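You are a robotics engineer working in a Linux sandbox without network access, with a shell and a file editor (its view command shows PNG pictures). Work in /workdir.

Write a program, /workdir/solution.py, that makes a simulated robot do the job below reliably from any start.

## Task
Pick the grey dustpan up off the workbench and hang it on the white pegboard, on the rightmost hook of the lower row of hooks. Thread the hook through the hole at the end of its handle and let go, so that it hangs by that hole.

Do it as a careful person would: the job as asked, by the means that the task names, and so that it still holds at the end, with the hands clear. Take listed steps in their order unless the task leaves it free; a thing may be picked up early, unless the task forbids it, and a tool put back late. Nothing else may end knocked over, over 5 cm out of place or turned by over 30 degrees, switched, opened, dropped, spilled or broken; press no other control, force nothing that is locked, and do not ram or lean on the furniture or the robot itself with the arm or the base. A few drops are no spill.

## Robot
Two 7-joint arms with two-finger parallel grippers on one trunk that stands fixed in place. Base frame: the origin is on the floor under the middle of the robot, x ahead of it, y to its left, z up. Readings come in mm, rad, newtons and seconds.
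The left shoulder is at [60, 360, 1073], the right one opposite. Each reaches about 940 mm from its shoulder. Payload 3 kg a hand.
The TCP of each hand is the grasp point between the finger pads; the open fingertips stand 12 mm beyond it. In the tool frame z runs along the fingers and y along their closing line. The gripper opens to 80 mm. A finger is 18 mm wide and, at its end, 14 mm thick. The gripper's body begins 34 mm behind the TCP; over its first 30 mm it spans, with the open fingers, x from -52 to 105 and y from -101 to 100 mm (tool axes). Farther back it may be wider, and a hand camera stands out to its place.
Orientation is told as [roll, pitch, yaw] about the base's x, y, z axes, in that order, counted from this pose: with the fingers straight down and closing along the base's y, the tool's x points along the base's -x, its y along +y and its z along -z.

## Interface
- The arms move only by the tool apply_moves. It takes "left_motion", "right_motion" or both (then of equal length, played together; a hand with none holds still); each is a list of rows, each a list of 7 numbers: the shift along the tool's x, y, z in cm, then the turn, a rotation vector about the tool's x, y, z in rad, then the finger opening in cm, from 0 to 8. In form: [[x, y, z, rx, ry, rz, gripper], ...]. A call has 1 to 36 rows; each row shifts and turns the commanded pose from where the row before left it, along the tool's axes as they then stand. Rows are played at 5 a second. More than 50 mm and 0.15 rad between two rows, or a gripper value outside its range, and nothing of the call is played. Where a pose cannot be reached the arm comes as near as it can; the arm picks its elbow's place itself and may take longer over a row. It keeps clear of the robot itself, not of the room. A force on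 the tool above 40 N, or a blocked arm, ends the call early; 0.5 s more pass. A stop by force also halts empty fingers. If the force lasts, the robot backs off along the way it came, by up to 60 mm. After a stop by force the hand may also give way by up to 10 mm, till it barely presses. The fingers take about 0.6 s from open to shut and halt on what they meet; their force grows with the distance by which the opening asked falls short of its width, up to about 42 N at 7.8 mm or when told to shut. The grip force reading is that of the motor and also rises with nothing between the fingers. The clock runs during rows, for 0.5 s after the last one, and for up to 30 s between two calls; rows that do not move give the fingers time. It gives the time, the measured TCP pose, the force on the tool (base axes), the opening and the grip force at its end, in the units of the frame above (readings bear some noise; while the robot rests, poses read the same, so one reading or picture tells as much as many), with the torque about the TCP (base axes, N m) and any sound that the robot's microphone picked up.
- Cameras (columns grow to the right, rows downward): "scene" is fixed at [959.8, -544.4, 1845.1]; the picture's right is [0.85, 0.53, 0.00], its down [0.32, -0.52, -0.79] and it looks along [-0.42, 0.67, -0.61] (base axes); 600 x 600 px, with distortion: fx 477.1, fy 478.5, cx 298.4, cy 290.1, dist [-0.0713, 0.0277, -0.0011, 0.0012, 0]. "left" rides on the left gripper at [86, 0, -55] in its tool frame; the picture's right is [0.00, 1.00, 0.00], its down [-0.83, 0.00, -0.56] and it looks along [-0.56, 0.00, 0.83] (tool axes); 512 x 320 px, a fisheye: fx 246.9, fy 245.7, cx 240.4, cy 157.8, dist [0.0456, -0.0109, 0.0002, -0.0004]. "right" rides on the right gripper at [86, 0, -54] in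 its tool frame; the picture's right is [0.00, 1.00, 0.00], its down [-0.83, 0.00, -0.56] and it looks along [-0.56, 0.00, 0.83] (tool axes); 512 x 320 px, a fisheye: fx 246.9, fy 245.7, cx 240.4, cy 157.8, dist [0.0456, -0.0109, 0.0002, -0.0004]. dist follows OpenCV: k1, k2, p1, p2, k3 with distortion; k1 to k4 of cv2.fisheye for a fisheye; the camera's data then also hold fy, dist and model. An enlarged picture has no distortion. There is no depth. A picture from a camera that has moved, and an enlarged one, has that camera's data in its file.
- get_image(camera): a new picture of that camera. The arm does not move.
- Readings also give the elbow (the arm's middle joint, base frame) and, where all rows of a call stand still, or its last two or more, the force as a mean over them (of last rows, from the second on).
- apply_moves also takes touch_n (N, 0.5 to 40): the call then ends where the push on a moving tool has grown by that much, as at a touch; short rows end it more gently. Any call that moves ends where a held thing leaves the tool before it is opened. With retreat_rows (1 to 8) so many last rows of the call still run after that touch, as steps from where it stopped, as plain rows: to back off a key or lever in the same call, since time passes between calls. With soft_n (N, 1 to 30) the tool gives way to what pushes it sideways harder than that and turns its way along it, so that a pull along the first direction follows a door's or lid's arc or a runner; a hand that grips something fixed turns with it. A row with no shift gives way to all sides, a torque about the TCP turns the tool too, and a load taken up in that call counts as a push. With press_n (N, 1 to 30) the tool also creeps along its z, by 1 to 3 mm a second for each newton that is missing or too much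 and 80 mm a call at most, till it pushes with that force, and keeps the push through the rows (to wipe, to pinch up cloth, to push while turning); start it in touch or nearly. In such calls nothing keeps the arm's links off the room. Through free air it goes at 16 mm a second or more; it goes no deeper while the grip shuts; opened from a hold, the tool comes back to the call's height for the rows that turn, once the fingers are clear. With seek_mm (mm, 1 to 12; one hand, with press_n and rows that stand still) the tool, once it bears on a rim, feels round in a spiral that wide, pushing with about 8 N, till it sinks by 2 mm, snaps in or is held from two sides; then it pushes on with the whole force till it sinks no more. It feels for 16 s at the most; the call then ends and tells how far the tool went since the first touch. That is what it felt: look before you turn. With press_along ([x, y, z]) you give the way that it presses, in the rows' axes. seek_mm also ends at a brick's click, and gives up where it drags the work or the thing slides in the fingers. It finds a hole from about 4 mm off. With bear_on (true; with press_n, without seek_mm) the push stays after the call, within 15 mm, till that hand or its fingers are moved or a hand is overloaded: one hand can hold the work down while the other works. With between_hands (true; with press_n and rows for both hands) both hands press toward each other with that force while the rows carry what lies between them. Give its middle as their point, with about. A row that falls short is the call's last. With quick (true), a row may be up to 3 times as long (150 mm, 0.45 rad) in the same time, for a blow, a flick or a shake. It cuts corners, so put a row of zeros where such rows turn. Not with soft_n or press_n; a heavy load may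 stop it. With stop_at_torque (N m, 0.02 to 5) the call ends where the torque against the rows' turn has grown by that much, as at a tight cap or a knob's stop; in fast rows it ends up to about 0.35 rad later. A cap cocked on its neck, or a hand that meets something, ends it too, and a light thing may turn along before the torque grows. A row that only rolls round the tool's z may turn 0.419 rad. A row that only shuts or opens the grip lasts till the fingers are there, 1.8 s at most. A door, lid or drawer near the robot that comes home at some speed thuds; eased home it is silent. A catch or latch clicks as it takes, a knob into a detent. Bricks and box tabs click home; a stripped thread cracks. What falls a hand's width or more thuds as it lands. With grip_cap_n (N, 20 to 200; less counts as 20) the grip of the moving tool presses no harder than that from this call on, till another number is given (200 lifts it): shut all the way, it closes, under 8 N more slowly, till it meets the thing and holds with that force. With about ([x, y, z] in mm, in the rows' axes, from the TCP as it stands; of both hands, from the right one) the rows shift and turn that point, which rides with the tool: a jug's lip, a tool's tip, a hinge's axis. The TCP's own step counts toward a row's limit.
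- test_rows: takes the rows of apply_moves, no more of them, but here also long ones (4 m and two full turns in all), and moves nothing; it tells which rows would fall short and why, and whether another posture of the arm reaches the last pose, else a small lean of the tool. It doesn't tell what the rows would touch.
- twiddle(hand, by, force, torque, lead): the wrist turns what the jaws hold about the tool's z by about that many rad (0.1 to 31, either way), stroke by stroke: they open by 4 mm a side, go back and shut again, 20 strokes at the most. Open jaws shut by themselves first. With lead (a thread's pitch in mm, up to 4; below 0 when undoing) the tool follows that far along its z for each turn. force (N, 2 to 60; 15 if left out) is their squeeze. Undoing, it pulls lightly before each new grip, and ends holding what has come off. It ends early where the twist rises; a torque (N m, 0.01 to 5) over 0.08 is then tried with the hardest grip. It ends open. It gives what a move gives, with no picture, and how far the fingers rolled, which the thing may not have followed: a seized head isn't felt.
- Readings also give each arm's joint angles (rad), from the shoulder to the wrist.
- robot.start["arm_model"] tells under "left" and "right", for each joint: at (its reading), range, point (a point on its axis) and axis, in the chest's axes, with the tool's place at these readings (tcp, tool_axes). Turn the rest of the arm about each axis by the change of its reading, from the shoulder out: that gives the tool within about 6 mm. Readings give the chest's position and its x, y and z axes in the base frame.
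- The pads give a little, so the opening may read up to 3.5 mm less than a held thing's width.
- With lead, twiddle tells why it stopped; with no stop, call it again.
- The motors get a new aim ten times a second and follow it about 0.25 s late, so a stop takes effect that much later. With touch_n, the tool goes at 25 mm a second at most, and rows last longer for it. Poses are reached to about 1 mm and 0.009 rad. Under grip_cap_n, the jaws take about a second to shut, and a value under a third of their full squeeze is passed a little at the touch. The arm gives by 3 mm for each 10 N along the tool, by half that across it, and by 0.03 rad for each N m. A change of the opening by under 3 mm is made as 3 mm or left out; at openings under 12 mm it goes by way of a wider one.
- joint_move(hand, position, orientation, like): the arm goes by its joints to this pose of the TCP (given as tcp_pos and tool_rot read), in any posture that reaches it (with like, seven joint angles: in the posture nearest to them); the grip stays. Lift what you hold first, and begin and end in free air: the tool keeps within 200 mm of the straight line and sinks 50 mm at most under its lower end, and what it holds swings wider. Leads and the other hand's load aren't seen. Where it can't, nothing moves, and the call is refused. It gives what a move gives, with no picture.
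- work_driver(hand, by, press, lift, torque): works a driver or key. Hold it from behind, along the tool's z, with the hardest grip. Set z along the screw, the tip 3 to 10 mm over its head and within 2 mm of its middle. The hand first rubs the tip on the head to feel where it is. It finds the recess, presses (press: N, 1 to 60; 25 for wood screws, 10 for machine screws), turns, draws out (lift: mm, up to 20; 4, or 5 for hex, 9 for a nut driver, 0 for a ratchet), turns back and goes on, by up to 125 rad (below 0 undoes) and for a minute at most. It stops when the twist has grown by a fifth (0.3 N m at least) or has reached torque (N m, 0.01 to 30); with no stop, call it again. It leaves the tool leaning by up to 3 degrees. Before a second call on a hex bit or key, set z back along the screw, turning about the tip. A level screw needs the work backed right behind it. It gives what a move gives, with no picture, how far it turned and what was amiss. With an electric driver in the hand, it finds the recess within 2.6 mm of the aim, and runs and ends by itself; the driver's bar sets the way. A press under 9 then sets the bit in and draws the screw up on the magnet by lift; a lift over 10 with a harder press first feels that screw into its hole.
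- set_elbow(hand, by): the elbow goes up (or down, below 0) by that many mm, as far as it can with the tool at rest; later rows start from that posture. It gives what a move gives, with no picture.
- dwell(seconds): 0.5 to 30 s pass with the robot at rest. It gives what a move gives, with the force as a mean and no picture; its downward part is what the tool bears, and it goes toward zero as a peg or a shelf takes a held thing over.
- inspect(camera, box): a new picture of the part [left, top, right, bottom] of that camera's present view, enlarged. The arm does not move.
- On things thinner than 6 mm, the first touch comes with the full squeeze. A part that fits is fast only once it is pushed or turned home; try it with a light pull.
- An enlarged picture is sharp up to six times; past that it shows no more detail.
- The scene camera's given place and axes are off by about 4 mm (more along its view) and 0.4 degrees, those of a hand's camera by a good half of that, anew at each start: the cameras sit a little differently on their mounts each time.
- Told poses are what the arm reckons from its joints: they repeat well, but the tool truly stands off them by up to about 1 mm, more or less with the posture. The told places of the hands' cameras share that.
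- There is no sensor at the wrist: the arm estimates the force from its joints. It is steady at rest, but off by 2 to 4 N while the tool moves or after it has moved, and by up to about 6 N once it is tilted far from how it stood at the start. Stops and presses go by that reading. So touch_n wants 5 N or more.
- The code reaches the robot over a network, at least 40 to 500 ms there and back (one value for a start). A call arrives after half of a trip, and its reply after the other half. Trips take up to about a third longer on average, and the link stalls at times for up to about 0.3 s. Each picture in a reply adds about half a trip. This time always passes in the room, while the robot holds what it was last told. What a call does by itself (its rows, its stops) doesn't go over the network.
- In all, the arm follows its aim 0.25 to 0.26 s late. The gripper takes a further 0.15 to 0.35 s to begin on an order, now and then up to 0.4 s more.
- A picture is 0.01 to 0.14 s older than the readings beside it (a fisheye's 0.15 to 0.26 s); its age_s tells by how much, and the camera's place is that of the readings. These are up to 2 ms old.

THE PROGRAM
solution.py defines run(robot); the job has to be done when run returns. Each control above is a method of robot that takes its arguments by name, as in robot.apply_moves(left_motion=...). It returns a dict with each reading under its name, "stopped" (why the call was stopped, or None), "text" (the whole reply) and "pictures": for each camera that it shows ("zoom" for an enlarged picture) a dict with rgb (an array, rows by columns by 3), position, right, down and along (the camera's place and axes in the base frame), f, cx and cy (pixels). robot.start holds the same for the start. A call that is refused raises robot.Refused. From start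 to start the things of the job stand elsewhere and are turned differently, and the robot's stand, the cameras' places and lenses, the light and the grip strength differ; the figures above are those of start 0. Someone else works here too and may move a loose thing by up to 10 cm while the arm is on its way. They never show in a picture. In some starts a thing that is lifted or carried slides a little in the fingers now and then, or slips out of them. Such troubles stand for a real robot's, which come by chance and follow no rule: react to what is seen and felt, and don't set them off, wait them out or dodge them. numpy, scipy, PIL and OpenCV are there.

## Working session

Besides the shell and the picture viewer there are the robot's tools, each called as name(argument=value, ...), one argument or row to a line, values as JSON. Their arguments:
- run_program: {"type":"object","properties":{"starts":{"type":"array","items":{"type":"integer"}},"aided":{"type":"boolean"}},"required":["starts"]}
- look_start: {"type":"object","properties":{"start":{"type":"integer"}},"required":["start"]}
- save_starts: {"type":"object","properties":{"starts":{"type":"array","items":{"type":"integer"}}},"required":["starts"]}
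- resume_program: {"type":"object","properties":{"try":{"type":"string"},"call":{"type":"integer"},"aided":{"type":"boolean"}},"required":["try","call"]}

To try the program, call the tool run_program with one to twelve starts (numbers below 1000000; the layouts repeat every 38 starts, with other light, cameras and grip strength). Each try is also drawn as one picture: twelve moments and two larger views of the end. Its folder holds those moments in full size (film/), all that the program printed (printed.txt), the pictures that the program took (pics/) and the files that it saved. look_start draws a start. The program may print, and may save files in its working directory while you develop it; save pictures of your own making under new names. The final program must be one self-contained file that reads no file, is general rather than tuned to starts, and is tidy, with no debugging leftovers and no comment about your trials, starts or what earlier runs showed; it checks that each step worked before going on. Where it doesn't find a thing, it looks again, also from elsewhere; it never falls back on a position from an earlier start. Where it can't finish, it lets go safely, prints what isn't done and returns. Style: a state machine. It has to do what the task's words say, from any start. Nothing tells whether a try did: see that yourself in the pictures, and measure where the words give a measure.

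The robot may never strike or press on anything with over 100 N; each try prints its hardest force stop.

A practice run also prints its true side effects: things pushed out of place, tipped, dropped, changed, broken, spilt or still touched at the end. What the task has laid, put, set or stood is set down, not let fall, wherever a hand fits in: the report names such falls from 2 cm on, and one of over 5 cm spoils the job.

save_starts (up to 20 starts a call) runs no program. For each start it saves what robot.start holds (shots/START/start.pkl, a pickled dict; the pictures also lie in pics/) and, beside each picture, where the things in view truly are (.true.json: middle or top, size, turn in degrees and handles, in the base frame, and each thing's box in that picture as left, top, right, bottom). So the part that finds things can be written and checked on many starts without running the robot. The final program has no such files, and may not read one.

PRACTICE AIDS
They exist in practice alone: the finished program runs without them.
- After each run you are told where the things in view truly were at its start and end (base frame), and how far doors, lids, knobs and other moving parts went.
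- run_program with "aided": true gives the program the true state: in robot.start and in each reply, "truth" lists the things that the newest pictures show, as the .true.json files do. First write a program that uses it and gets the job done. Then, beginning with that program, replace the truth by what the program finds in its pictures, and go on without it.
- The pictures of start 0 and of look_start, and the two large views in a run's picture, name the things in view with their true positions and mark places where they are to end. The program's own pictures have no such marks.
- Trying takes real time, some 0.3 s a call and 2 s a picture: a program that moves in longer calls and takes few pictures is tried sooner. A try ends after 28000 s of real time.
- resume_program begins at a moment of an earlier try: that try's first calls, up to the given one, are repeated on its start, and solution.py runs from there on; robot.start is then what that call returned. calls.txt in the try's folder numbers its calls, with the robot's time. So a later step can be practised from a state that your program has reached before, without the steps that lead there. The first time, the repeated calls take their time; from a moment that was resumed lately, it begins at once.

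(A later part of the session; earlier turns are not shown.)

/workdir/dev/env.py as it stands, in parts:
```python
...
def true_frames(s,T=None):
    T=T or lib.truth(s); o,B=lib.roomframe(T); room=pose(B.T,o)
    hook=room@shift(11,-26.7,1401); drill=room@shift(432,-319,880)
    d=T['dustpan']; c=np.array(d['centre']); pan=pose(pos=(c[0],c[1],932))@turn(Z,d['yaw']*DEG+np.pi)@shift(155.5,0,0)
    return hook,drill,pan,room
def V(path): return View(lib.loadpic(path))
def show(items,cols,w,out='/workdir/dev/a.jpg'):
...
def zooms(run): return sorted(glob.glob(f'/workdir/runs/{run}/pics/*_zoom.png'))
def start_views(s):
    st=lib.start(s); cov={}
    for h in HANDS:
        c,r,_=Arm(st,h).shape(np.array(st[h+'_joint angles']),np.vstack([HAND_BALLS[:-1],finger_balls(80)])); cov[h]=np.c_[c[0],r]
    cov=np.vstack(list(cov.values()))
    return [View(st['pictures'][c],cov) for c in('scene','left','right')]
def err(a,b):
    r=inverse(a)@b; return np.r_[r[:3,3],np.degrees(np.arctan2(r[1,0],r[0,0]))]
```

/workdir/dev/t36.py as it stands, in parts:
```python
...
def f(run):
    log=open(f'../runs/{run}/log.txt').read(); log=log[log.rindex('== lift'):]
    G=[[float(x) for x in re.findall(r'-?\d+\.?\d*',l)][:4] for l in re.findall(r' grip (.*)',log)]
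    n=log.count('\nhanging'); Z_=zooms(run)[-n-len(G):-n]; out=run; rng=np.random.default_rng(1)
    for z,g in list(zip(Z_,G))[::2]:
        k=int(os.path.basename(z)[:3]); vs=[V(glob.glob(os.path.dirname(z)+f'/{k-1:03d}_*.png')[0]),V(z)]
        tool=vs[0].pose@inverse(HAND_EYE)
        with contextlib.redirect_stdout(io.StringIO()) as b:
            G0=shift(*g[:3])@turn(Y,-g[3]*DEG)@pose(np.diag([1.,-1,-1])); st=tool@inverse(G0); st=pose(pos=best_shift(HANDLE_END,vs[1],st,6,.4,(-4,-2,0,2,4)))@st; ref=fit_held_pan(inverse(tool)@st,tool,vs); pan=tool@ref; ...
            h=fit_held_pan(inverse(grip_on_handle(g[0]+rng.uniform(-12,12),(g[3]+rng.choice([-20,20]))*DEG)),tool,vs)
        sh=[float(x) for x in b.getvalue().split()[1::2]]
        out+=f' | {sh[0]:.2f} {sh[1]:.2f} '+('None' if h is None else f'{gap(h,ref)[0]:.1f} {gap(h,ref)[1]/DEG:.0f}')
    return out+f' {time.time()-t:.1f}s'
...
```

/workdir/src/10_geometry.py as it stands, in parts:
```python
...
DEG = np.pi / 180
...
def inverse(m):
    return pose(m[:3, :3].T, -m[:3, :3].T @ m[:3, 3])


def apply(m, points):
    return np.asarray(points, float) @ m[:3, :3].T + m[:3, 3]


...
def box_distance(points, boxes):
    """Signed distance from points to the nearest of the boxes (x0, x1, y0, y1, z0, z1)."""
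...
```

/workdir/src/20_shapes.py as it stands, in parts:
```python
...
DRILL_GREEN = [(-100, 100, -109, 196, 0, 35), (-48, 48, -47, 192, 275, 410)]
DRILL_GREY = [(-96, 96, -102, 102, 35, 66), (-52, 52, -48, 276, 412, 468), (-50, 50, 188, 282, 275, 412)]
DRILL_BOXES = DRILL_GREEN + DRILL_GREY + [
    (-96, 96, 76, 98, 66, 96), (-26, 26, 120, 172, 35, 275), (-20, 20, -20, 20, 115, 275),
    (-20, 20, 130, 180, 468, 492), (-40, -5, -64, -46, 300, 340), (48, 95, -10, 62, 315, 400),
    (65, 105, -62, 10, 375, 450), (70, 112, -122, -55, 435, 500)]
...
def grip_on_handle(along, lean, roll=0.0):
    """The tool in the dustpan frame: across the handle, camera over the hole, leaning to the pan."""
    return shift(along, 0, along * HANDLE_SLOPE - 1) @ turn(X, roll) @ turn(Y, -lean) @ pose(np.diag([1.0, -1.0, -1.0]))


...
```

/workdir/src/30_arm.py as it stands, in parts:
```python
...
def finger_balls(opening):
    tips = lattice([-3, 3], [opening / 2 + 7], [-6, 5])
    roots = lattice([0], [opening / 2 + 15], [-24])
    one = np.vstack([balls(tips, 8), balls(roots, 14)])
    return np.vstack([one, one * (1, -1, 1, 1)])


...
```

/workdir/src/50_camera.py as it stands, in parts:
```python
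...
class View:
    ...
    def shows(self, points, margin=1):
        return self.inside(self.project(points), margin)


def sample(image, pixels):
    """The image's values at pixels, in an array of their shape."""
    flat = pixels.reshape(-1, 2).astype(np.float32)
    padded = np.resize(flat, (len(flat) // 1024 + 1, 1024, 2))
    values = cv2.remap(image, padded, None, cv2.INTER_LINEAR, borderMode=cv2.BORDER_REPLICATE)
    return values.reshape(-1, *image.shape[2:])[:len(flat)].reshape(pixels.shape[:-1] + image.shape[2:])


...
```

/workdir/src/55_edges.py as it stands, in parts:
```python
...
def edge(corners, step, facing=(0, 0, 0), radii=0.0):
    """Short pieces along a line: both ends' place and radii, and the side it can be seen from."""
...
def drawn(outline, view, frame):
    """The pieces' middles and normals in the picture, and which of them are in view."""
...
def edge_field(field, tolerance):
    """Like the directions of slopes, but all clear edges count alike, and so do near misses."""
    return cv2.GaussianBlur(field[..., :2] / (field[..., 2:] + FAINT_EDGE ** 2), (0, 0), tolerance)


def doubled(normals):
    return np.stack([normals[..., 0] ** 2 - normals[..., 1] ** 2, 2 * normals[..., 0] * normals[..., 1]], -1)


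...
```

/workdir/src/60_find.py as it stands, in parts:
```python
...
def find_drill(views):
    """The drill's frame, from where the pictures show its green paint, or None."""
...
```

run_program(
  starts=[97,99,101,103,104,105,106,107,108,109,111,113],
)

```text
start 97: the program ran to its end; ended at 161 s after 118 calls; force stops 0; side effects: none; picture: runs/029_start97/film.png
truly, at the start (base frame, mm): dustpan middle [498.0, 34.0, 912.0], turned 149.0 degrees; bottom right pegboard hook top [698.0, 602.0, 1403.0], turned -45.0 degrees; borer feed lever middle [810.0, -14.0, 1298.0], turned to -0.0 degrees (shut 0.0, open 80.0)
truly, at the end (base frame, mm): dustpan middle [701.0, 570.0, 1243.0], turned -109.0 degrees; bottom right pegboard hook top [698.0, 602.0, 1403.0], turned -45.0 degrees
truly, parts that move: borer feed lever turns from 0 (shut) to 80 (open) degrees: -0 at the start, -0 to -0 on the way, -0 at the end; borer switch turns from -12 (shut) to 12 (open) degrees: -12 at the start, -12 to -12 on the way, -12 at the end; borer spindle slides from 0 (shut) to 55 (open) mm: -0 at the start, -0 to -0 on the way, -0 at the end
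Done: the dustpan hangs by its hole on the rightmost hook of the lower row.

start 99: the program ran to its end; ended at 202 s after 143 calls; force stops 0; side effects: none; picture: runs/029_start99/film.png
truly, at the start (base frame, mm): dustpan middle [550.0, -145.0, 912.0], turned 129.0 degrees; bottom right pegboard hook top [698.0, 531.0, 1403.0], turned -45.0 degrees
truly, at the end (base frame, mm): dustpan middle [700.0, 499.0, 1244.0], turned -108.0 degrees; bottom right pegboard hook top [698.0, 531.0, 1403.0], turned -45.0 degrees; cloth tape reel middle [563.0, 677.0, 1232.0], turned -45.0 degrees
truly, parts that move: borer switch turns from -12 (shut) to 12 (open) degrees: -12 at the start, -12 to -12 on the way, -12 at the end; borer spindle slides from 0 (shut) to 55 (open) mm: -0 at the start, -0 to -0 on the way, -0 at the end; borer feed lever turns from 0 (shut) to 80 (open) degrees: -0 at the start, -0 to -0 on the way, -0 at the end
carry: the dustpan slipped out of the fingers
Done: the dustpan hangs by its hole on the rightmost hook of the lower row.

start 101: the program ran to its end; ended at 211 s after 136 calls; force stops 0; side effects: none; picture: runs/029_start101/film.png
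truly, at the start (base frame, mm): dustpan middle [546.0, 30.0, 912.0], turned 133.0 degrees; bottom right pegboard hook top [769.0, 602.0, 1403.0], turned -45.0 degrees
truly, at the end (base frame, mm): dustpan middle [771.0, 570.0, 1243.0], turned -111.0 degrees; bottom right pegboard hook top [769.0, 602.0, 1403.0], turned -45.0 degrees
truly, parts that move: borer switch turns from -12 (shut) to 12 (open) degrees: -12 at the start, -12 to -12 on the way, -12 at the end; borer feed lever turns from 0 (shut) to 80 (open) degrees: -0 at the start, -0 to -0 on the way, -0 at the end; borer spindle slides from 0 (shut) to 55 (open) mm: -0 at the start, -0 to -0 on the way, -0 at the end
Done: the dustpan hangs by its hole on the rightmost hook of the lower row.

start 103: the program ran to its end; ended at 184 s after 110 calls; force stops 0; side effects: none; picture: runs/029_start103/film.png
truly, at the start (base frame, mm): dustpan middle [411.0, -116.0, 912.0], turned 65.0 degrees; bottom right pegboard hook top [627.0, 390.0, 1403.0], turned -45.0 degrees; cloth tape reel middle [493.0, 535.0, 1232.0], turned -45.0 degrees; cork block middle [394.0, 634.0, 1223.0], turned -38.0 degrees; borer switch middle [656.0, -161.0, 1200.0], turned to -12.0 degrees (shut -12.0, open 12.0)
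truly, at the end (base frame, mm): dustpan middle [629.0, 357.0, 1244.0], turned -110.0 degrees; bottom right pegboard hook top [627.0, 390.0, 1403.0], turned -45.0 degrees; cloth tape reel middle [493.0, 535.0, 1232.0], turned -45.0 degrees; cork block middle [394.0, 634.0, 1223.0], turned -38.0 degrees; masking tape reel middle [302.0, 726.0, 1226.0], turned -45.0 degrees
truly, parts that move: borer switch turns from -12 (shut) to 12 (open) degrees: -12 at the start, -12 to -12 on the way, -12 at the end; borer feed lever turns from 0 (shut) to 80 (open) degrees: -0 at the start, -0 to -0 on the way, -0 at the end; borer spindle slides from 0 (shut) to 55 (open) mm: -0 at the start, -0 to -0 on the way, -0 at the end
Done: the dustpan hangs by its hole on the rightmost hook of the lower row.

start 104: the program ran to its end; ended at 157 s after 123 calls; force stops 0; side effects: none; picture: runs/029_start104/film.png
truly, at the start (base frame, mm): dustpan middle [337.0, -292.0, 912.0], turned 176.0 degrees; bottom right pegboard hook top [819.0, -69.0, 1403.0], turned -90.0 degrees; borer switch middle [450.0, -478.0, 1200.0], turned to -12.0 degrees (shut -12.0, open 12.0); borer feed lever middle [463.0, -583.0, 1298.0], turned to -0.0 degrees (shut 0.0, open 80.0)
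truly, at the end (base frame, mm): dustpan middle [797.0, -93.0, 1244.0], turned -155.0 degrees; bottom right pegboard hook top [819.0, -69.0, 1403.0], turned -90.0 degrees; borer feed lever middle [463.0, -583.0, 1298.0], turned to -0.0 degrees (shut 0.0, open 80.0); borer switch middle [450.0, -478.0, 1200.0], turned to -12.0 degrees (shut -12.0, open 12.0); borer spindle middle [500.0, -500.0, 1110.0], slid to -0.0 (shut 0.0, open 55.0)
truly, parts that move: borer switch turns from -12 (shut) to 12 (open) degrees: -12 at the start, -12 to -12 on the way, -12 at the end; borer feed lever turns from 0 (shut) to 80 (open) degrees: -0 at the start, -0 to -0 on the way, -0 at the end; first aid cabinet door turns from 0 (shut) to 105 (open) degrees: 0 at the start, 0 to 0 on the way, 0 at the end; forty millimetre screws drawer slides from 0 (shut) to 125 (open) mm: 0 at the start, 0 to 0 on the way, 0 at the end; borer spindle slides from 0 (shut) to 55 (open) mm: -0 at the start, -0 to -0 on the way, -0 at the end
Done: the dustpan hangs by its hole on the rightmost hook of the lower row.

start 105: the program ran to its end; ended at 168 s after 115 calls; force stops 0; side effects: none; picture: runs/029_start105/film.png
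truly, at the start (base frame, mm): dustpan middle [570.0, -117.0, 912.0], turned 117.0 degrees; bottom right pegboard hook top [734.0, 566.0, 1403.0], turned -45.0 degrees
truly, at the end (base frame, mm): dustpan middle [736.0, 534.0, 1244.0], turned -107.0 degrees; bottom right pegboard hook top [734.0, 566.0, 1403.0], turned -45.0 degrees
truly, parts that move: borer switch turns from -12 (shut) to 12 (open) degrees: -12 at the start, -12 to -12 on the way, -12 at the end; borer feed lever turns from 0 (shut) to 80 (open) degrees: -0 at the start, -0 to -0 on the way, -0 at the end; borer spindle slides from 0 (shut) to 55 (open) mm: -0 at the start, -0 to -0 on the way, -0 at the end; fifty millimetre screws drawer slides from 0 (shut) to 125 (open) mm: 0 at the start, 0 to 0 on the way, 0 at the end; first aid cabinet door turns from 0 (shut) to 105 (open) degrees: 0 at the start, 0 to 0 on the way, 0 at the end; wing nuts drawer slides from 0 (shut) to 125 (open) mm: 0 at the start, 0 to 0 on the way, 0 at the end
Done: the dustpan hangs by its hole on the rightmost hook of the lower row.

start 106: the program ran to its end; ended at 146 s after 114 calls; force stops 0; side effects: none; picture: runs/029_start106/film.png
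truly, at the start (base frame, mm): dustpan middle [532.0, 93.0, 912.0], turned 73.0 degrees; bottom right pegboard hook top [734.0, 566.0, 1403.0], turned -45.0 degrees; borer feed lever middle [846.0, -50.0, 1298.0], turned to -0.0 degrees (shut 0.0, open 80.0); borer switch middle [762.0, 16.0, 1200.0], turned to -12.0 degrees (shut -12.0, open 12.0)
truly, at the end (base frame, mm): dustpan middle [737.0, 536.0, 1243.0], turned -109.0 degrees; bottom right pegboard hook top [734.0, 566.0, 1403.0], turned -45.0 degrees
truly, parts that move: borer feed lever turns from 0 (shut) to 80 (open) degrees: -0 at the start, -0 to -0 on the way, -0 at the end; borer switch turns from -12 (shut) to 12 (open) degrees: -12 at the start, -12 to -12 on the way, -12 at the end; borer spindle slides from 0 (shut) to 55 (open) mm: -0 at the start, -0 to -0 on the way, -0 at the end
Done: the dustpan hangs by its hole on the rightmost hook of the lower row.

start 107: the program ran to its end; ended at 275 s after 154 calls; force stops 0; side effects: none; picture: runs/029_start107/film.png
truly, at the start (base frame, mm): dustpan middle [571.0, 50.0, 912.0], turned 152.0 degrees; bottom right pegboard hook top [734.0, 637.0, 1403.0], turned -45.0 degrees
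truly, at the end (base frame, mm): dustpan middle [738.0, 606.0, 1243.0], turned -103.0 degrees; bottom right pegboard hook top [734.0, 637.0, 1403.0], turned -45.0 degrees
truly, parts that move: borer switch turns from -12 (shut) to 12 (open) degrees: -12 at the start, -12 to -12 on the way, -12 at the end; borer feed lever turns from 0 (shut) to 80 (open) degrees: -0 at the start, -0 to -0 on the way, -0 at the end; borer spindle slides from 0 (shut) to 55 (open) mm: -0 at the start, -0 to -0 on the way, -0 at the end
lift: the dustpan slipped out of the fingers
lift: the dustpan slipped out of the fingers
Done: the dustpan hangs by its hole on the rightmost hook of the lower row.

start 108: the program ran to its end; ended at 257 s after 191 calls; force stops 0; side effects: none; picture: runs/029_start108/film.png
truly, at the start (base frame, mm): dustpan middle [532.0, 56.0, 913.0], turned -153.0 degrees; bottom right pegboard hook top [698.0, 602.0, 1403.0], turned -45.0 degrees
truly, at the end (base frame, mm): dustpan middle [700.0, 569.0, 1244.0], turned -108.0 degrees; bottom right pegboard hook top [698.0, 602.0, 1403.0], turned -45.0 degrees
truly, parts that move: borer switch turns from -12 (shut) to 12 (open) degrees: -12 at the start, -12 to -12 on the way, -12 at the end; borer feed lever turns from 0 (shut) to 80 (open) degrees: -0 at the start, -0 to -0 on the way, -0 at the end; borer spindle slides from 0 (shut) to 55 (open) mm: -0 at the start, -0 to -0 on the way, -0 at the end
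grasp: the fingers met something at the handle
grasp: the fingers met something at the handle
grasp: the fingers met something at the handle
grasp: the fingers met something at the handle
Done: the dustpan hangs by its hole on the rightmost hook of the lower row.

start 109: the program ran to its end; ended at 179 s after 115 calls; force stops 0; side effects: none; picture: runs/029_start109/film.png
truly, at the start (base frame, mm): dustpan middle [529.0, 110.0, 912.0], turned -141.0 degrees; bottom right pegboard hook top [733.0, 637.0, 1403.0], turned -45.0 degrees
truly, at the end (base frame, mm): dustpan middle [735.0, 605.0, 1243.0], turned -110.0 degrees; bottom right pegboard hook top [733.0, 637.0, 1403.0], turned -45.0 degrees
truly, parts that move: borer switch turns from -12 (shut) to 12 (open) degrees: -12 at the start, -12 to -12 on the way, -12 at the end; borer feed lever turns from 0 (shut) to 80 (open) degrees: -0 at the start, -0 to -0 on the way, -0 at the end; borer spindle slides from 0 (shut) to 55 (open) mm: -0 at the start, -0 to -0 on the way, -0 at the end
Done: the dustpan hangs by its hole on the rightmost hook of the lower row.

start 111: the program ran to its end; ended at 177 s after 114 calls; force stops 0; side effects: none; picture: runs/029_start111/film.png
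truly, at the start (base frame, mm): dustpan middle [595.0, -128.0, 912.0], turned 155.0 degrees; bottom right pegboard hook top [733.0, 566.0, 1403.0], turned -45.0 degrees
truly, at the end (base frame, mm): dustpan middle [735.0, 534.0, 1244.0], turned -109.0 degrees; bottom right pegboard hook top [733.0, 566.0, 1403.0], turned -45.0 degrees
truly, parts that move: borer switch turns from -12 (shut) to 12 (open) degrees: -12 at the start, -12 to -12 on the way, -12 at the end; borer feed lever turns from 0 (shut) to 80 (open) degrees: -0 at the start, -0 to -0 on the way, -0 at the end; borer spindle slides from 0 (shut) to 55 (open) mm: -0 at the start, -0 to -0 on the way, -0 at the end
Done: the dustpan hangs by its hole on the rightmost hook of the lower row.

start 113: the program ran to its end; ended at 163 s after 115 calls; force stops 0; side effects: none; picture: runs/029_start113/film.png
truly, at the start (base frame, mm): dustpan middle [392.0, -362.0, 912.0], turned 9.0 degrees; bottom right pegboard hook top [819.0, -169.0, 1403.0], turned -90.0 degrees; borer switch middle [450.0, -578.0, 1200.0], turned to -12.0 degrees (shut -12.0, open 12.0)
truly, at the end (base frame, mm): dustpan middle [798.0, -193.0, 1244.0], turned -154.0 degrees; bottom right pegboard hook top [819.0, -169.0, 1403.0], turned -90.0 degrees; borer switch middle [450.0, -578.0, 1200.0], turned to -12.0 degrees (shut -12.0, open 12.0); borer feed lever middle [463.0, -683.0, 1298.0], turned to -0.0 degrees (shut 0.0, open 80.0); fifty millimetre screws drawer middle [430.0, 714.0, 1286.0], slid to 0.0 (shut 0.0, open 125.0); nuts drawer middle [315.0, 714.0, 1224.0], slid to 0.0 (shut 0.0, open 125.0); wing nuts drawer middle [430.0, 714.0, 1224.0], slid to 0.0 (shut 0.0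, open 125.0); borer spindle middle [500.0, -600.0, 1110.0], slid to -0.0 (shut 0.0, open 55.0); wing nut middle [442.0, 734.0, 1219.0], turned 19.0 degrees; plinth clips drawer middle [315.0, 714.0, 1162.0], slid to -0.0 (shut 0.0, open 125.0); wing nut middle [422.0, 747.0, 1219.0], turned -156.0 degrees; magnet block middle [432.0, 705.0, 1155.0], turned -10.0 degrees; magnets drawer middle [430.0, 714.0, 1162.0], slid to -0.0 (shut 0.0, open 125.0); stretcher plates drawer middle [200.0, 715.0, 1162.0], slid to -0.0 (shut 0.0, open 125.0); plinth clip middle [338.0, 738.0, 1156.0], turned -177.0 degrees; magnet block middle [419.0, 727.0, 1155.0], turned -8.0 degrees
truly, parts that move: borer switch turns from -12 (shut) to 12 (open) degrees: -12 at the start, -12 to -12 on the way, -12 at the end; first aid cabinet door turns from 0 (shut) to 105 (open) degrees: 0 at the start, 0 to 0 on the way, 0 at the end; forty millimetre screws drawer slides from 0 (shut) to 125 (open) mm: 0 at the start, 0 to 0 on the way, 0 at the end; fifty millimetre screws drawer slides from 0 (shut) to 125 (open) mm: 0 at the start, 0 to 0 on the way, 0 at the end; nuts drawer slides from 0 (shut) to 125 (open) mm: 0 at the start, 0 to 0 on the way, 0 at the end; wing nuts drawer slides from 0 (shut) to 125 (open) mm: 0 at the start, 0 to 0 on the way, 0 at the end; plinth clips drawer slides from 0 (shut) to 125 (open) mm: -0 at the start, -0 to -0 on the way, -0 at the end; magnets drawer slides from 0 (shut) to 125 (open) mm: -0 at the start, -0 to -0 on the way, -0 at the end
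Done: the dustpan hangs by its hole on the rightmost hook of the lower row.
```

```bash
cd /workdir; python3 dev/sum.py 029; cut -c1-300 runs/029_start108/log.txt | sed -n '/== plan/,/== carry/p' | head -90
```

```text
97 F36 dr 0.78 hk 3 0.55 mg 25 ly 1.6 mv 6 held 0.72 lean [20, 19] tr 31.0 sg [0.43, 0.42] hm 0.5 ins [0.09, -5.93, 14.03] thF 4 hang [0.66] {} stops 0 ref 0 OK
99 F37 dr 0.77 hk 3 0.54 mg 25 ly 1.58 mv 6 held 0.69 lean [21, 20] tr 40.0 sg [0.37, 0.39] hm 1.4 ins [-0.17, -6.08, 13.33] thF 2 hang [0.63] {'plan': 2, 'reach': 2, 'grasp': 2, 'lift': 2, 'carry': 2} stops 0 ref 0 OK
101 F24 dr 0.77 hk 3 0.62 mg 25 ly 1.64 mv 5 held 0.74 lean [10, 8] tr 40.0 sg [0.47, 0.16, 0.34] hm 0.5 ins [-0.67, -6.06, 13.71] thF 3 hang [0.67] {'carry': 2} stops 1 ref 1 OK
103 F22 dr 0.82 hk 3 0.55 mg 25 ly 1.39 mv 1 held 0.73 lean [20, 20] tr 40.0 sg [0.37, 0.38] hm 0.4 ins [0.31, -6.2, 13.5] thF 7 hang [0.63] {} stops 0 ref 0 OK
104 F44 dr 0.79 hk 3 0.63 mg 24 ly 1.46 mv 5 held 0.67 lean [4, 4] tr 37.0 sg [0.48, 0.45] hm 0.9 ins [0.17, -6.21, 13.19] thF 4 hang [0.63] {} stops 0 ref 0 OK
105 F22 dr 0.81 hk 3 0.56 mg 25 ly 1.38 mv 8 held 0.73 lean [21, 20] tr 26.0 sg [0.38, 0.35] hm 0.2 ins [0.23, -6.37, 13.49] thF 4 hang [0.64] {} stops 0 ref 0 OK
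106 F35 dr 0.54 hk 3 0.57 mg 25 ly 1.36 mv 5 held 0.7 lean [20, 20] tr 36.0 sg [0.32, 0.35] hm 1.7 ins [-1.07, -7.0, 14.39] thF 7 hang [0.63] {} stops 0 ref 0 OK
107 F35 dr 0.77 hk 3 0.59 mg 17 ly 1.52 mv 4 held 0.7 lean [21, 20] tr 26.0 sg [0.3, 0.32] hm 0.7 ins [-0.55, -5.82, 14.23] thF 9 hang [0.63] {'plan': 3, 'reach': 3, 'grasp': 3, 'lift': 3, 'recover': 2, 'seek_pan': 2} stops 0 ref 0 OK
108 F44 dr 0.74 hk 3 0.59 mg 10 ly 1.47 mv 5 held 0.67 lean [19, 19] tr 33.0 sg [0.39, 0.42] hm 2.1 ins [-0.13, -6.82, 13.77] thF 3 hang [0.67] {'plan': 5, 'reach': 5, 'grasp': 5, 'recover': 4, 'seek_pan': 4} stops 4 ref 0 OK
109 F21 dr 0.8 hk 3 0.56 mg 25 ly 1.52 mv 4 held 0.74 lean [16, 15] tr 40.0 sg [0.36, 0.31, 0.34] hm 2.9 ins [-0.77, -6.12, 13.65] thF 5 hang [0.6] {} stops 0 ref 0 OK
111 F42 dr 0.72 hk 3 0.55 mg 25 ly 1.56 mv 7 held 0.7 lean [20, 20] tr 40.0 sg [0.33, 0.39] hm 2.3 ins [-0.53, -6.1, 12.91] thF 4 hang [0.6] {} stops 0 ref 0 OK
113 F33 dr 0.84 hk 3 0.57 mg 16 ly 1.44 mv 7 held 0.72 lean [20, 19] tr 40.0 sg [0.5, 0.49] hm 0.7 ins [0.87, -6.51, 13.51] thF 4 hang [0.66] {} stops 0 ref 0 OK
== plan 62.3
pick 15.48 12.02 -75.0 19.99 19.99 0.0 [-0.04 0.23 0.57 2.1 -0.63 0.74 -1.72] [-0.27 -0.26 0.19 1.72 -0.57 1.12 -2.1 ]
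== reach 62.3
lying [0.74 0.88] 0.76
moved 5.15 0.00 
== grasp 75.2
lying [0.74 0.82] 0.73
moved 0.35 6.71e-05 
stopped: stopped in row 5 left hand : the force on the tool changed by as much as was asked; the commanded pose now lies on the row's line as far along as the tool got 5.36 0.01
grasp: the fingers met something at the handle
== recover 84.1
== seek_pan 94.4
[ [0.59 0.83 0.69] [0.21 0.21 0.24] ]
propped [0.61 0.81 0.69] 0.01 1.75 0.01 [-0.58 0.15]
== plan 95.5
pick 14.90 10.23 -75.0 19.99 19.99 0.0 [-0.04 0.23 0.57 2.09 -0.63 0.74 -1.73] [-0.27 -0.26 0.19 1.72 -0.57 1.12 -2.1 ]
== reach 95.5
lying [0.74 0.88] 0.77
moved 1.58 0.00 
== grasp 104.4
lying [0.73 0.81] 0.72
moved 0.62 0.00 
stopped: stopped in row 5 left hand : the force on the tool changed by as much as was asked; the commanded pose now lies on the row's line as far along as the tool got 5.17 0.00
grasp: the fingers met something at the handle
== recover 113.0
== seek_pan 122.7
[ [0.6 0.85 0.69] [0.22 0.28 0.22] [0.3 0.28 0.27] ]
propped [0.63 0.82 0.69] 0.00 1.75 0.01 [-0.61 0.1 ]
== plan 123.8
pick 15.02 10.30 -75.0 19.99 19.99 0.0 [-0.04 0.23 0.57 2.1 -0.63 0.74 -1.73] [-0.27 -0.26 0.19 1.72 -0.57 1.12 -2.1 ]
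== reach 123.8
lying [0.75 0.88] 0.77
moved 1.77 0.00 
== grasp 132.2
lying [0.74 0.82] 0.71
moved 0.66 0.00 
stopped: stopped in row 5 left hand : the force on the tool changed by as much as was asked; the commanded pose now lies on the row's line as far along as the tool got 5.93 0.00
grasp: the fingers met something at the handle
== recover 140.9
== seek_pan 150.3
[ [0.6 0.84 0.69] [0.23 0.28 0.22] [0.3 0.28 0.27] ]
propped [0.62 0.83 0.69] 0.01 1.64 0.01 [-0.55 0.12]
== plan 151.4
pick 15.11 10.38 -75.0 19.99 19.99 0.0 [-0.04 0.23 0.57 2.1 -0.63 0.74 -1.73] [-0.27 -0.26 0.19 1.72 -0.57 1.12 -2.1 ]
== reach 151.4
lying [0.75 0.88] 0.79
moved 1.80 0.00 
== grasp 160.1
lying [0.72 0.82] 0.71
moved 0.46 0.00 
stopped: stopped in row 5 left hand : the force on the tool changed by as much as was asked; the commanded pose now lies on the row's line as far along as the tool got 5.81 0.00
grasp: the fingers met something at the handle
== recover 169.1
== seek_pan 178.1
[ [0.59 0.82 0.68] [0.22 0.22 0.23] ]
propped [0.6 0.8 0.68] 0.00 1.44 0.00 [-0.4 0.16]
== plan 179.1
pick 14.81 10.16 -75.0 19.99 19.99 0.0 [-0.04 0.23 0.57 2.09 -0.63 0.74 -1.73] [-0.27 -0.26 0.19 1.72 -0.57 1.12 -2.1 ]
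== reach 179.1
lying [0.71 0.88] 0.77
moved 1.53 0.00 
== grasp 188.1
lying [0.71 0.83] 0.70
moved 0.72 0.00 
squeeze 21.8 44.4 [-3.5 2. 8.2]
== lift 199.3
held 0.67
 grip [-74.82 0.59 -3.94] lean 19.42 hole [ 307.02 -325.73 -410.71] F [-1.42 1.27 -0.5 ] lag [ 0.28 0.86 -0.69]
== carry 202.0
```

View /workdir/runs/029_start108/film.png

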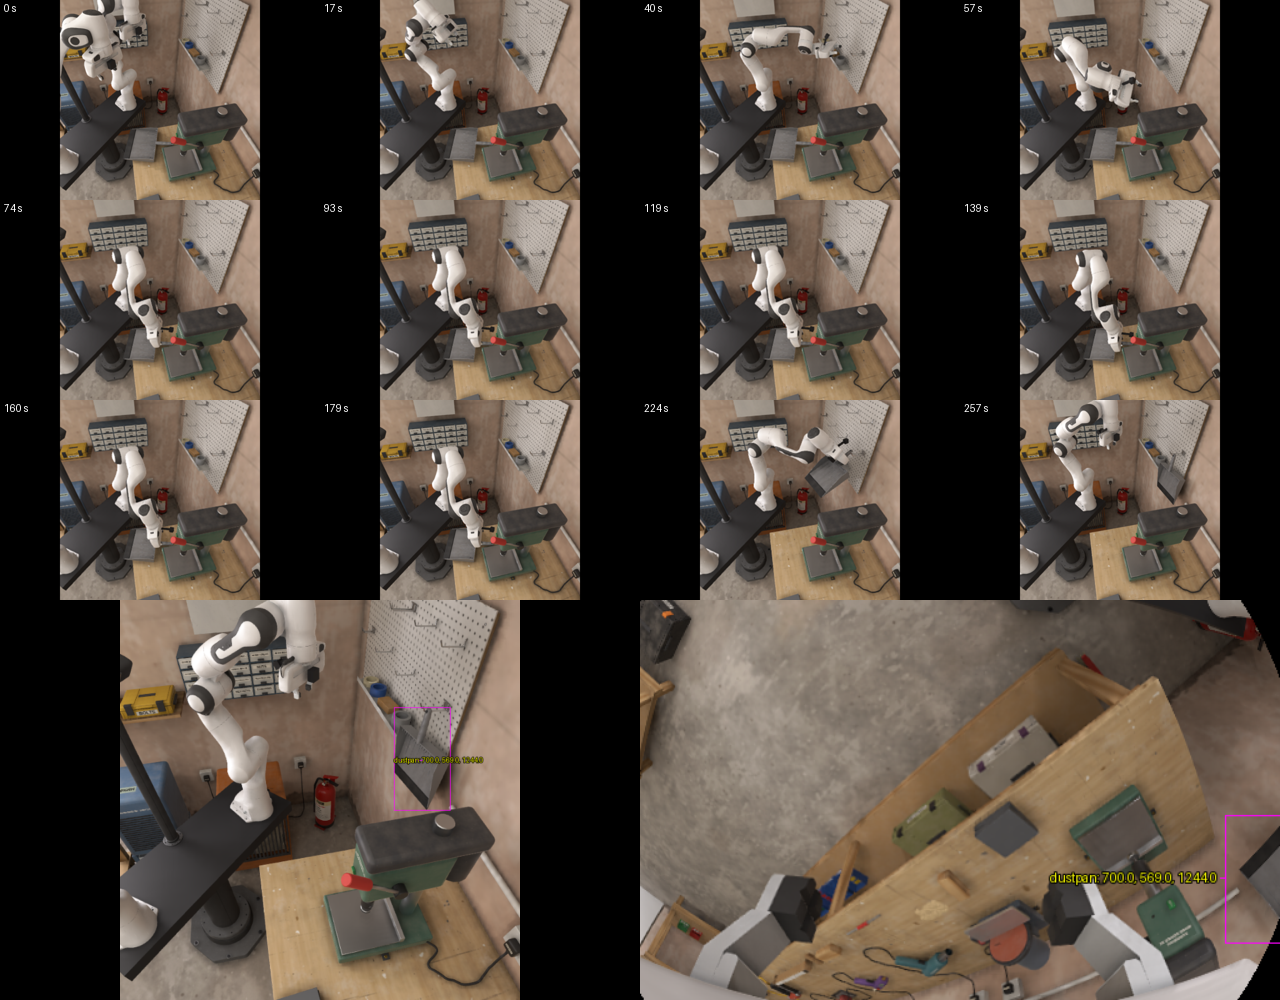

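```bash
cd /workdir && ls runs/029_start108/pics/*.png | sed 's/.*\///' | tr '\n' ' ' | cut -c1-900; echo; cat > dev/t39.py <<'E'
from env import *
import os
run='029_start108'; hook,drill,pan,room=true_frames(108%38)
print('pan in drill',(inverse(drill)@pan)[:3])
g=grip_on_handle(-75,20*DEG); T=inverse(drill)@pan@g
for op in (22,34):
    b=finger_balls(op); p=apply(T,b[:,:3]); print(op,np.c_[p,box_distance(p,DRILL_BOXES)-b[:,3]])
Z_=[z for z in zooms(run) if np.linalg.norm(V(z).place-pan[:3,3])<200][:2]; print(Z_)
def boxo(b):
    x0,x1,y0,y1,z0,z1=b; return np.vstack([edge([(x0,y0,z),(x1,y0,z),(x1,y1,z),(x0,y1,z),(x0,y0,z)],4) for z in (z1,)])
items=[]
for z in Z_:
    k=int(os.path.basename(z)[:3]); w=[p for p in glob.glob(os.path.dirname(z)+f'/{k-1:03d}_*.png')][0]
    for p in (w,z): items.append((V(p),(boxo(DRILL_GREEN[0]),drill),(boxo(DRILL_GREY[0]),drill,(255,0,0))))
show(items,2,640)
E
cd dev && python3 t39.py
```

```text
000_left.png 000_right.png 000_scene.png 004_zoom.png 005_zoom.png 006_zoom.png 016_zoom.png 017_zoom.png 018_zoom.png 023_zoom.png 024_zoom.png 025_zoom.png 039_left.png 040_zoom.png 052_left.png 053_zoom.png 062_left.png 063_zoom.png 072_left.png 073_zoom.png 078_left.png 079_zoom.png 088_scene.png 089_left.png 090_right.png 095_left.png 096_zoom.png 101_left.png 102_zoom.png 110_scene.png 111_left.png 112_right.png 117_left.png 118_zoom.png 123_left.png 124_zoom.png 132_scene.png 133_left.png 134_right.png 139_left.png 140_zoom.png 144_left.png 145_zoom.png 154_scene.png 155_left.png 156_right.png 160_left.png 161_zoom.png 166_left.png 167_zoom.png 173_left.png 174_zoom.png 177_left.png 178_zoom.png 182_left.png 183_zoom.png 186_left.png 187_zoom.png 190_left.png 191_zoom.png 195_left.png 196_zoom.png 199_left.png 200_zoom.png 203_left.png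 204_zoom.png 208_left.png 209_zoom.png 217_le

pan in drill [[   0.31   -0.95    0.   -115.25]
 [   0.95    0.31    0.    -36.57]
 [   0.      0.      1.     52.  ]]
22 [[-122.81 -118.1    48.64   20.09]
 [-121.65 -114.52   38.3    14.58]
 [-121.07 -112.73   50.69   18.53]
 [-119.9  -109.15   40.35   12.61]
 [-116.23 -123.74   66.58   15.7 ]
 [-157.05 -106.97   48.64   50.66]
 [-155.89 -103.39   38.3    47.98]
 [-155.31 -101.61   50.69   49.49]
 [-154.14  -98.03   40.35   46.41]
 [-165.69 -107.67   66.58   55.92]]
34 [[-117.1  -119.95   48.64   16.46]
 [-115.94 -116.37   38.3     9.87]
 [-115.36 -114.59   50.69   14.66]
 [-114.2  -111.01   40.35    7.31]
 [-110.53 -125.6    66.58   13.71]
 [-162.75 -105.12   48.64   56.22]
 [-161.59 -101.54   38.3    53.68]
 [-161.01  -99.75   50.69   55.  ]
 [-159.85  -96.18   40.35   52.09]
 [-171.39 -105.82   66.58   61.49]]
['/workdir/runs/029_start108/pics/073_zoom.png', '/workdir/runs/029_start108/pics/079_zoom.png']
```

View /workdir/dev/a.jpg

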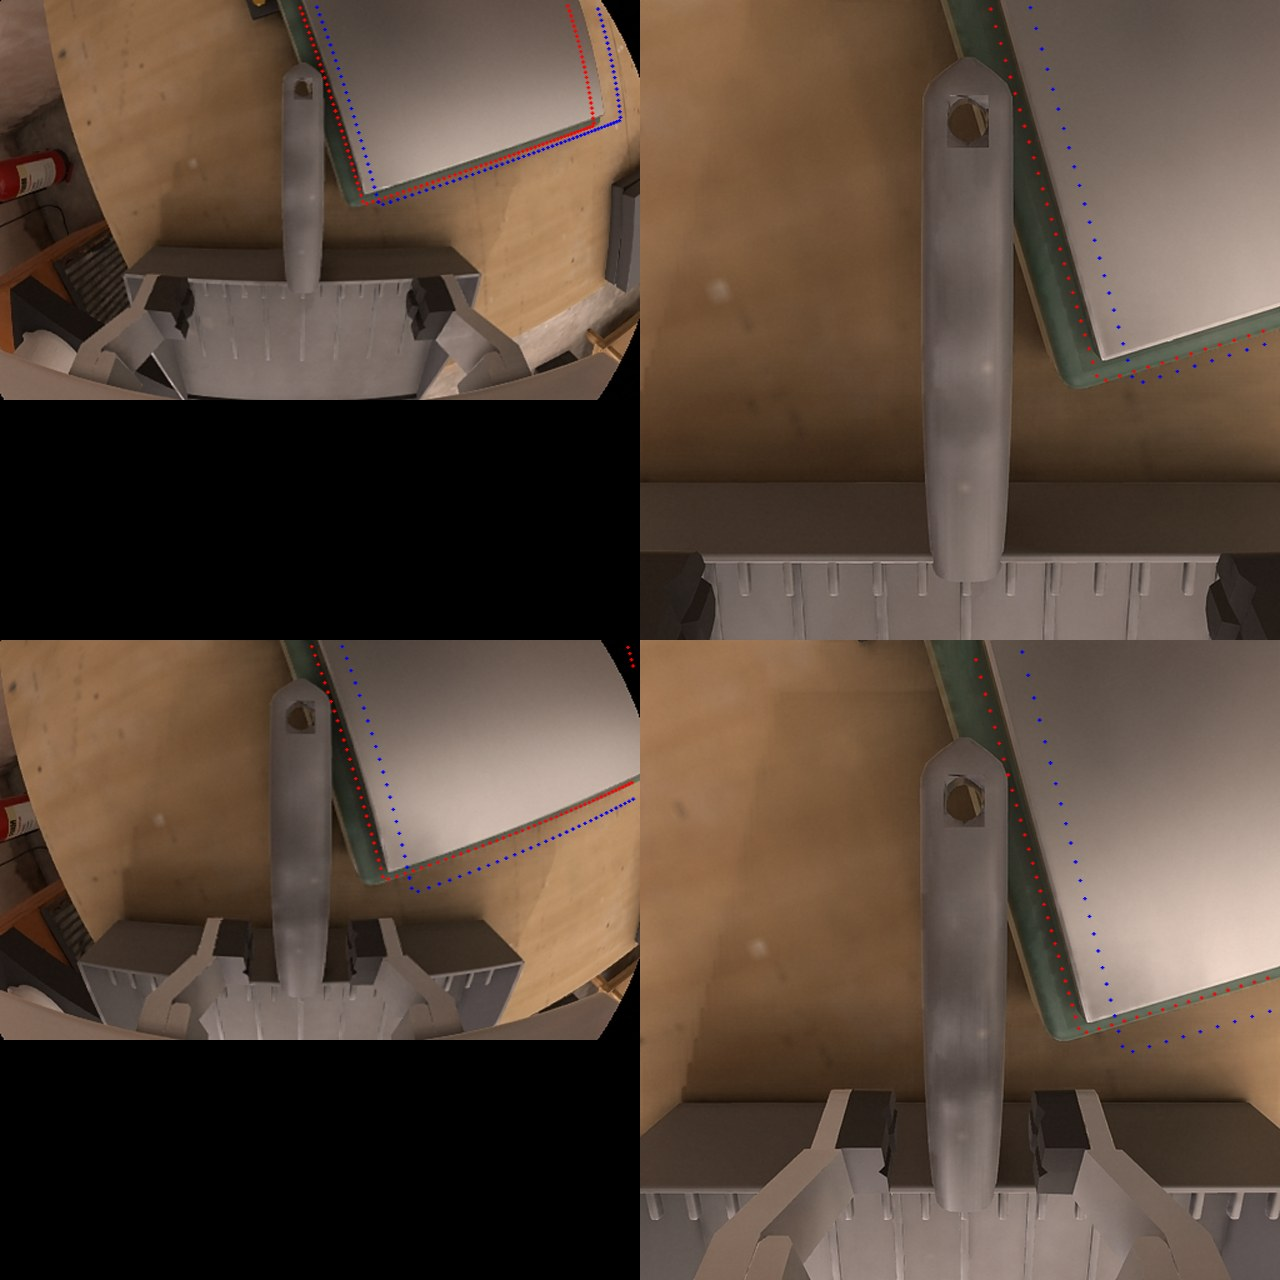

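```bash
cd /workdir && cat > dev/t40.py <<'E'
from env import *
import os
items=[]
for run in sorted(glob.glob('/workdir/runs/02[789]_start*')):
    s=int(run.split('start')[1])%38; hook,drill,pan,room=true_frames(s); n=0
    for p in sorted(glob.glob(run+'/pics/*_left.png')+glob.glob(run+'/pics/*_right.png')):
        v=V(p); c=apply(drill,(0,-60,45))
        if np.linalg.norm(v.place-c)<330 and v.shows(c,20):
            items.append((v,drill,edge_field(v.slopes,0.8))); n+=1
            if n>3: break
print(len(items))
def score(lines):
    o=np.vstack([edge(l,5) for l in lines]); t=0
    for v,d,f in items:
        m,n,s=drawn(o,v,d); t+=(sample(f,m[s])*doubled(n[s])).sum()
    return t
zs=np.arange(0,70,3)
for name,mk,rng in (('left',lambda a,z:[[(-a,-90,z),(-a,60,z)]],np.arange(84,124,2)),('right',lambda a,z:[[(a,-90,z),(a,60,z)]],np.arange(84,124,2)),('front',lambda a,z:[[(-85,-a,z),(85,-a,z)]],np.arange(90,130,2))):
    S=np.array([[score(mk(a,z)) for a in rng] for z in zs])
    pk=np.argwhere(S==ndimage.maximum_filter(S,3)); pk=pk[np.argsort(-S[tuple(pk.T)])][:5]
    print(name,[(int(rng[j]),int(zs[i]),int(S[i,j])) for i,j in pk])
E
cd dev && OMP_NUM_THREADS=1 python3 t40.py; grep -n "stopped in row" ../runs/029_start108/calls.txt | head -3; sed -n 78,84p ../runs/029_start108/calls.txt | cut -c1-400
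```

```text
49
left [(100, 45, 864), (108, 33, 678), (122, 21, 534), (112, 63, 532), (110, 3, 526)]
right [(100, 51, 283), (106, 48, 267), (122, 45, 167), (102, 69, 93), (120, 69, 87)]
front [(100, 48, 1280), (106, 42, 1248), (112, 9, 992), (114, 18, 982), (90, 15, 724)]
78 104.5 s get_image
79 104.6 s inspect
80 106.6 s apply_moves
81 109.5 s apply_moves
82 110.5 s dwell
83 110.6 s get_image
84 110.8 s inspect
```

```bash
cd /workdir && cat > dev/t41.py <<'E'
from env import *
import env,io,contextlib,os
from multiprocessing import Pool
cv2.setNumThreads(1)
V_={'old':((-100,100,-109,196,0,35),(-96,96,-102,102,35,66)),'new':((-108,108,-110,196,0,40),(-100,100,-101,102,40,49)),'new2':((-108,108,-110,196,4,40),(-100,100,-101,102,40,49))}
def f(s):
    out=[]
    for k,(a,b) in V_.items():
        env.DRILL_GREEN[0]=a; env.DRILL_GREY[0]=b; o=io.StringIO()
        with contextlib.redirect_stdout(o): d=find_drill(start_views(s))
        out.append(np.r_[err(true_frames(s)[1],d)[[0,1,3]],float(o.getvalue().split()[1])] if d is not None else np.full(4,np.nan))
    return out
if __name__=='__main__':
    with Pool(2) as P: R=np.array(P.map(f,range(38)))
    for i,k in enumerate(V_): print(k,'mean',np.nanmean(R[:,i],0),'std',np.nanstd(R[:,i],0),'max',np.nanmax(np.abs(R[:,i]),0),'minscore',np.nanmin(R[:,i,3]),'none',np.isnan(R[:,i,0]).sum())
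E
cd dev && OMP_NUM_THREADS=1 python3 t41.py
```

```text
old mean [-0.5   1.1   0.34  0.76] std [3.14 3.94 1.01 0.05] max [ 9.46 11.05  2.96  0.82] minscore 0.6159629843840371 none 0
new mean [-1.1   1.45  0.38  0.74] std [3.46 3.57 0.88 0.05] max [10.63 13.87  2.7   0.82] minscore 0.6101694915254238 none 0
new2 mean [-1.03  1.06  0.39  0.74] std [3.62 4.02 1.04 0.05] max [11.61 13.2   2.56  0.81] minscore 0.6040748898678414 none 0
```

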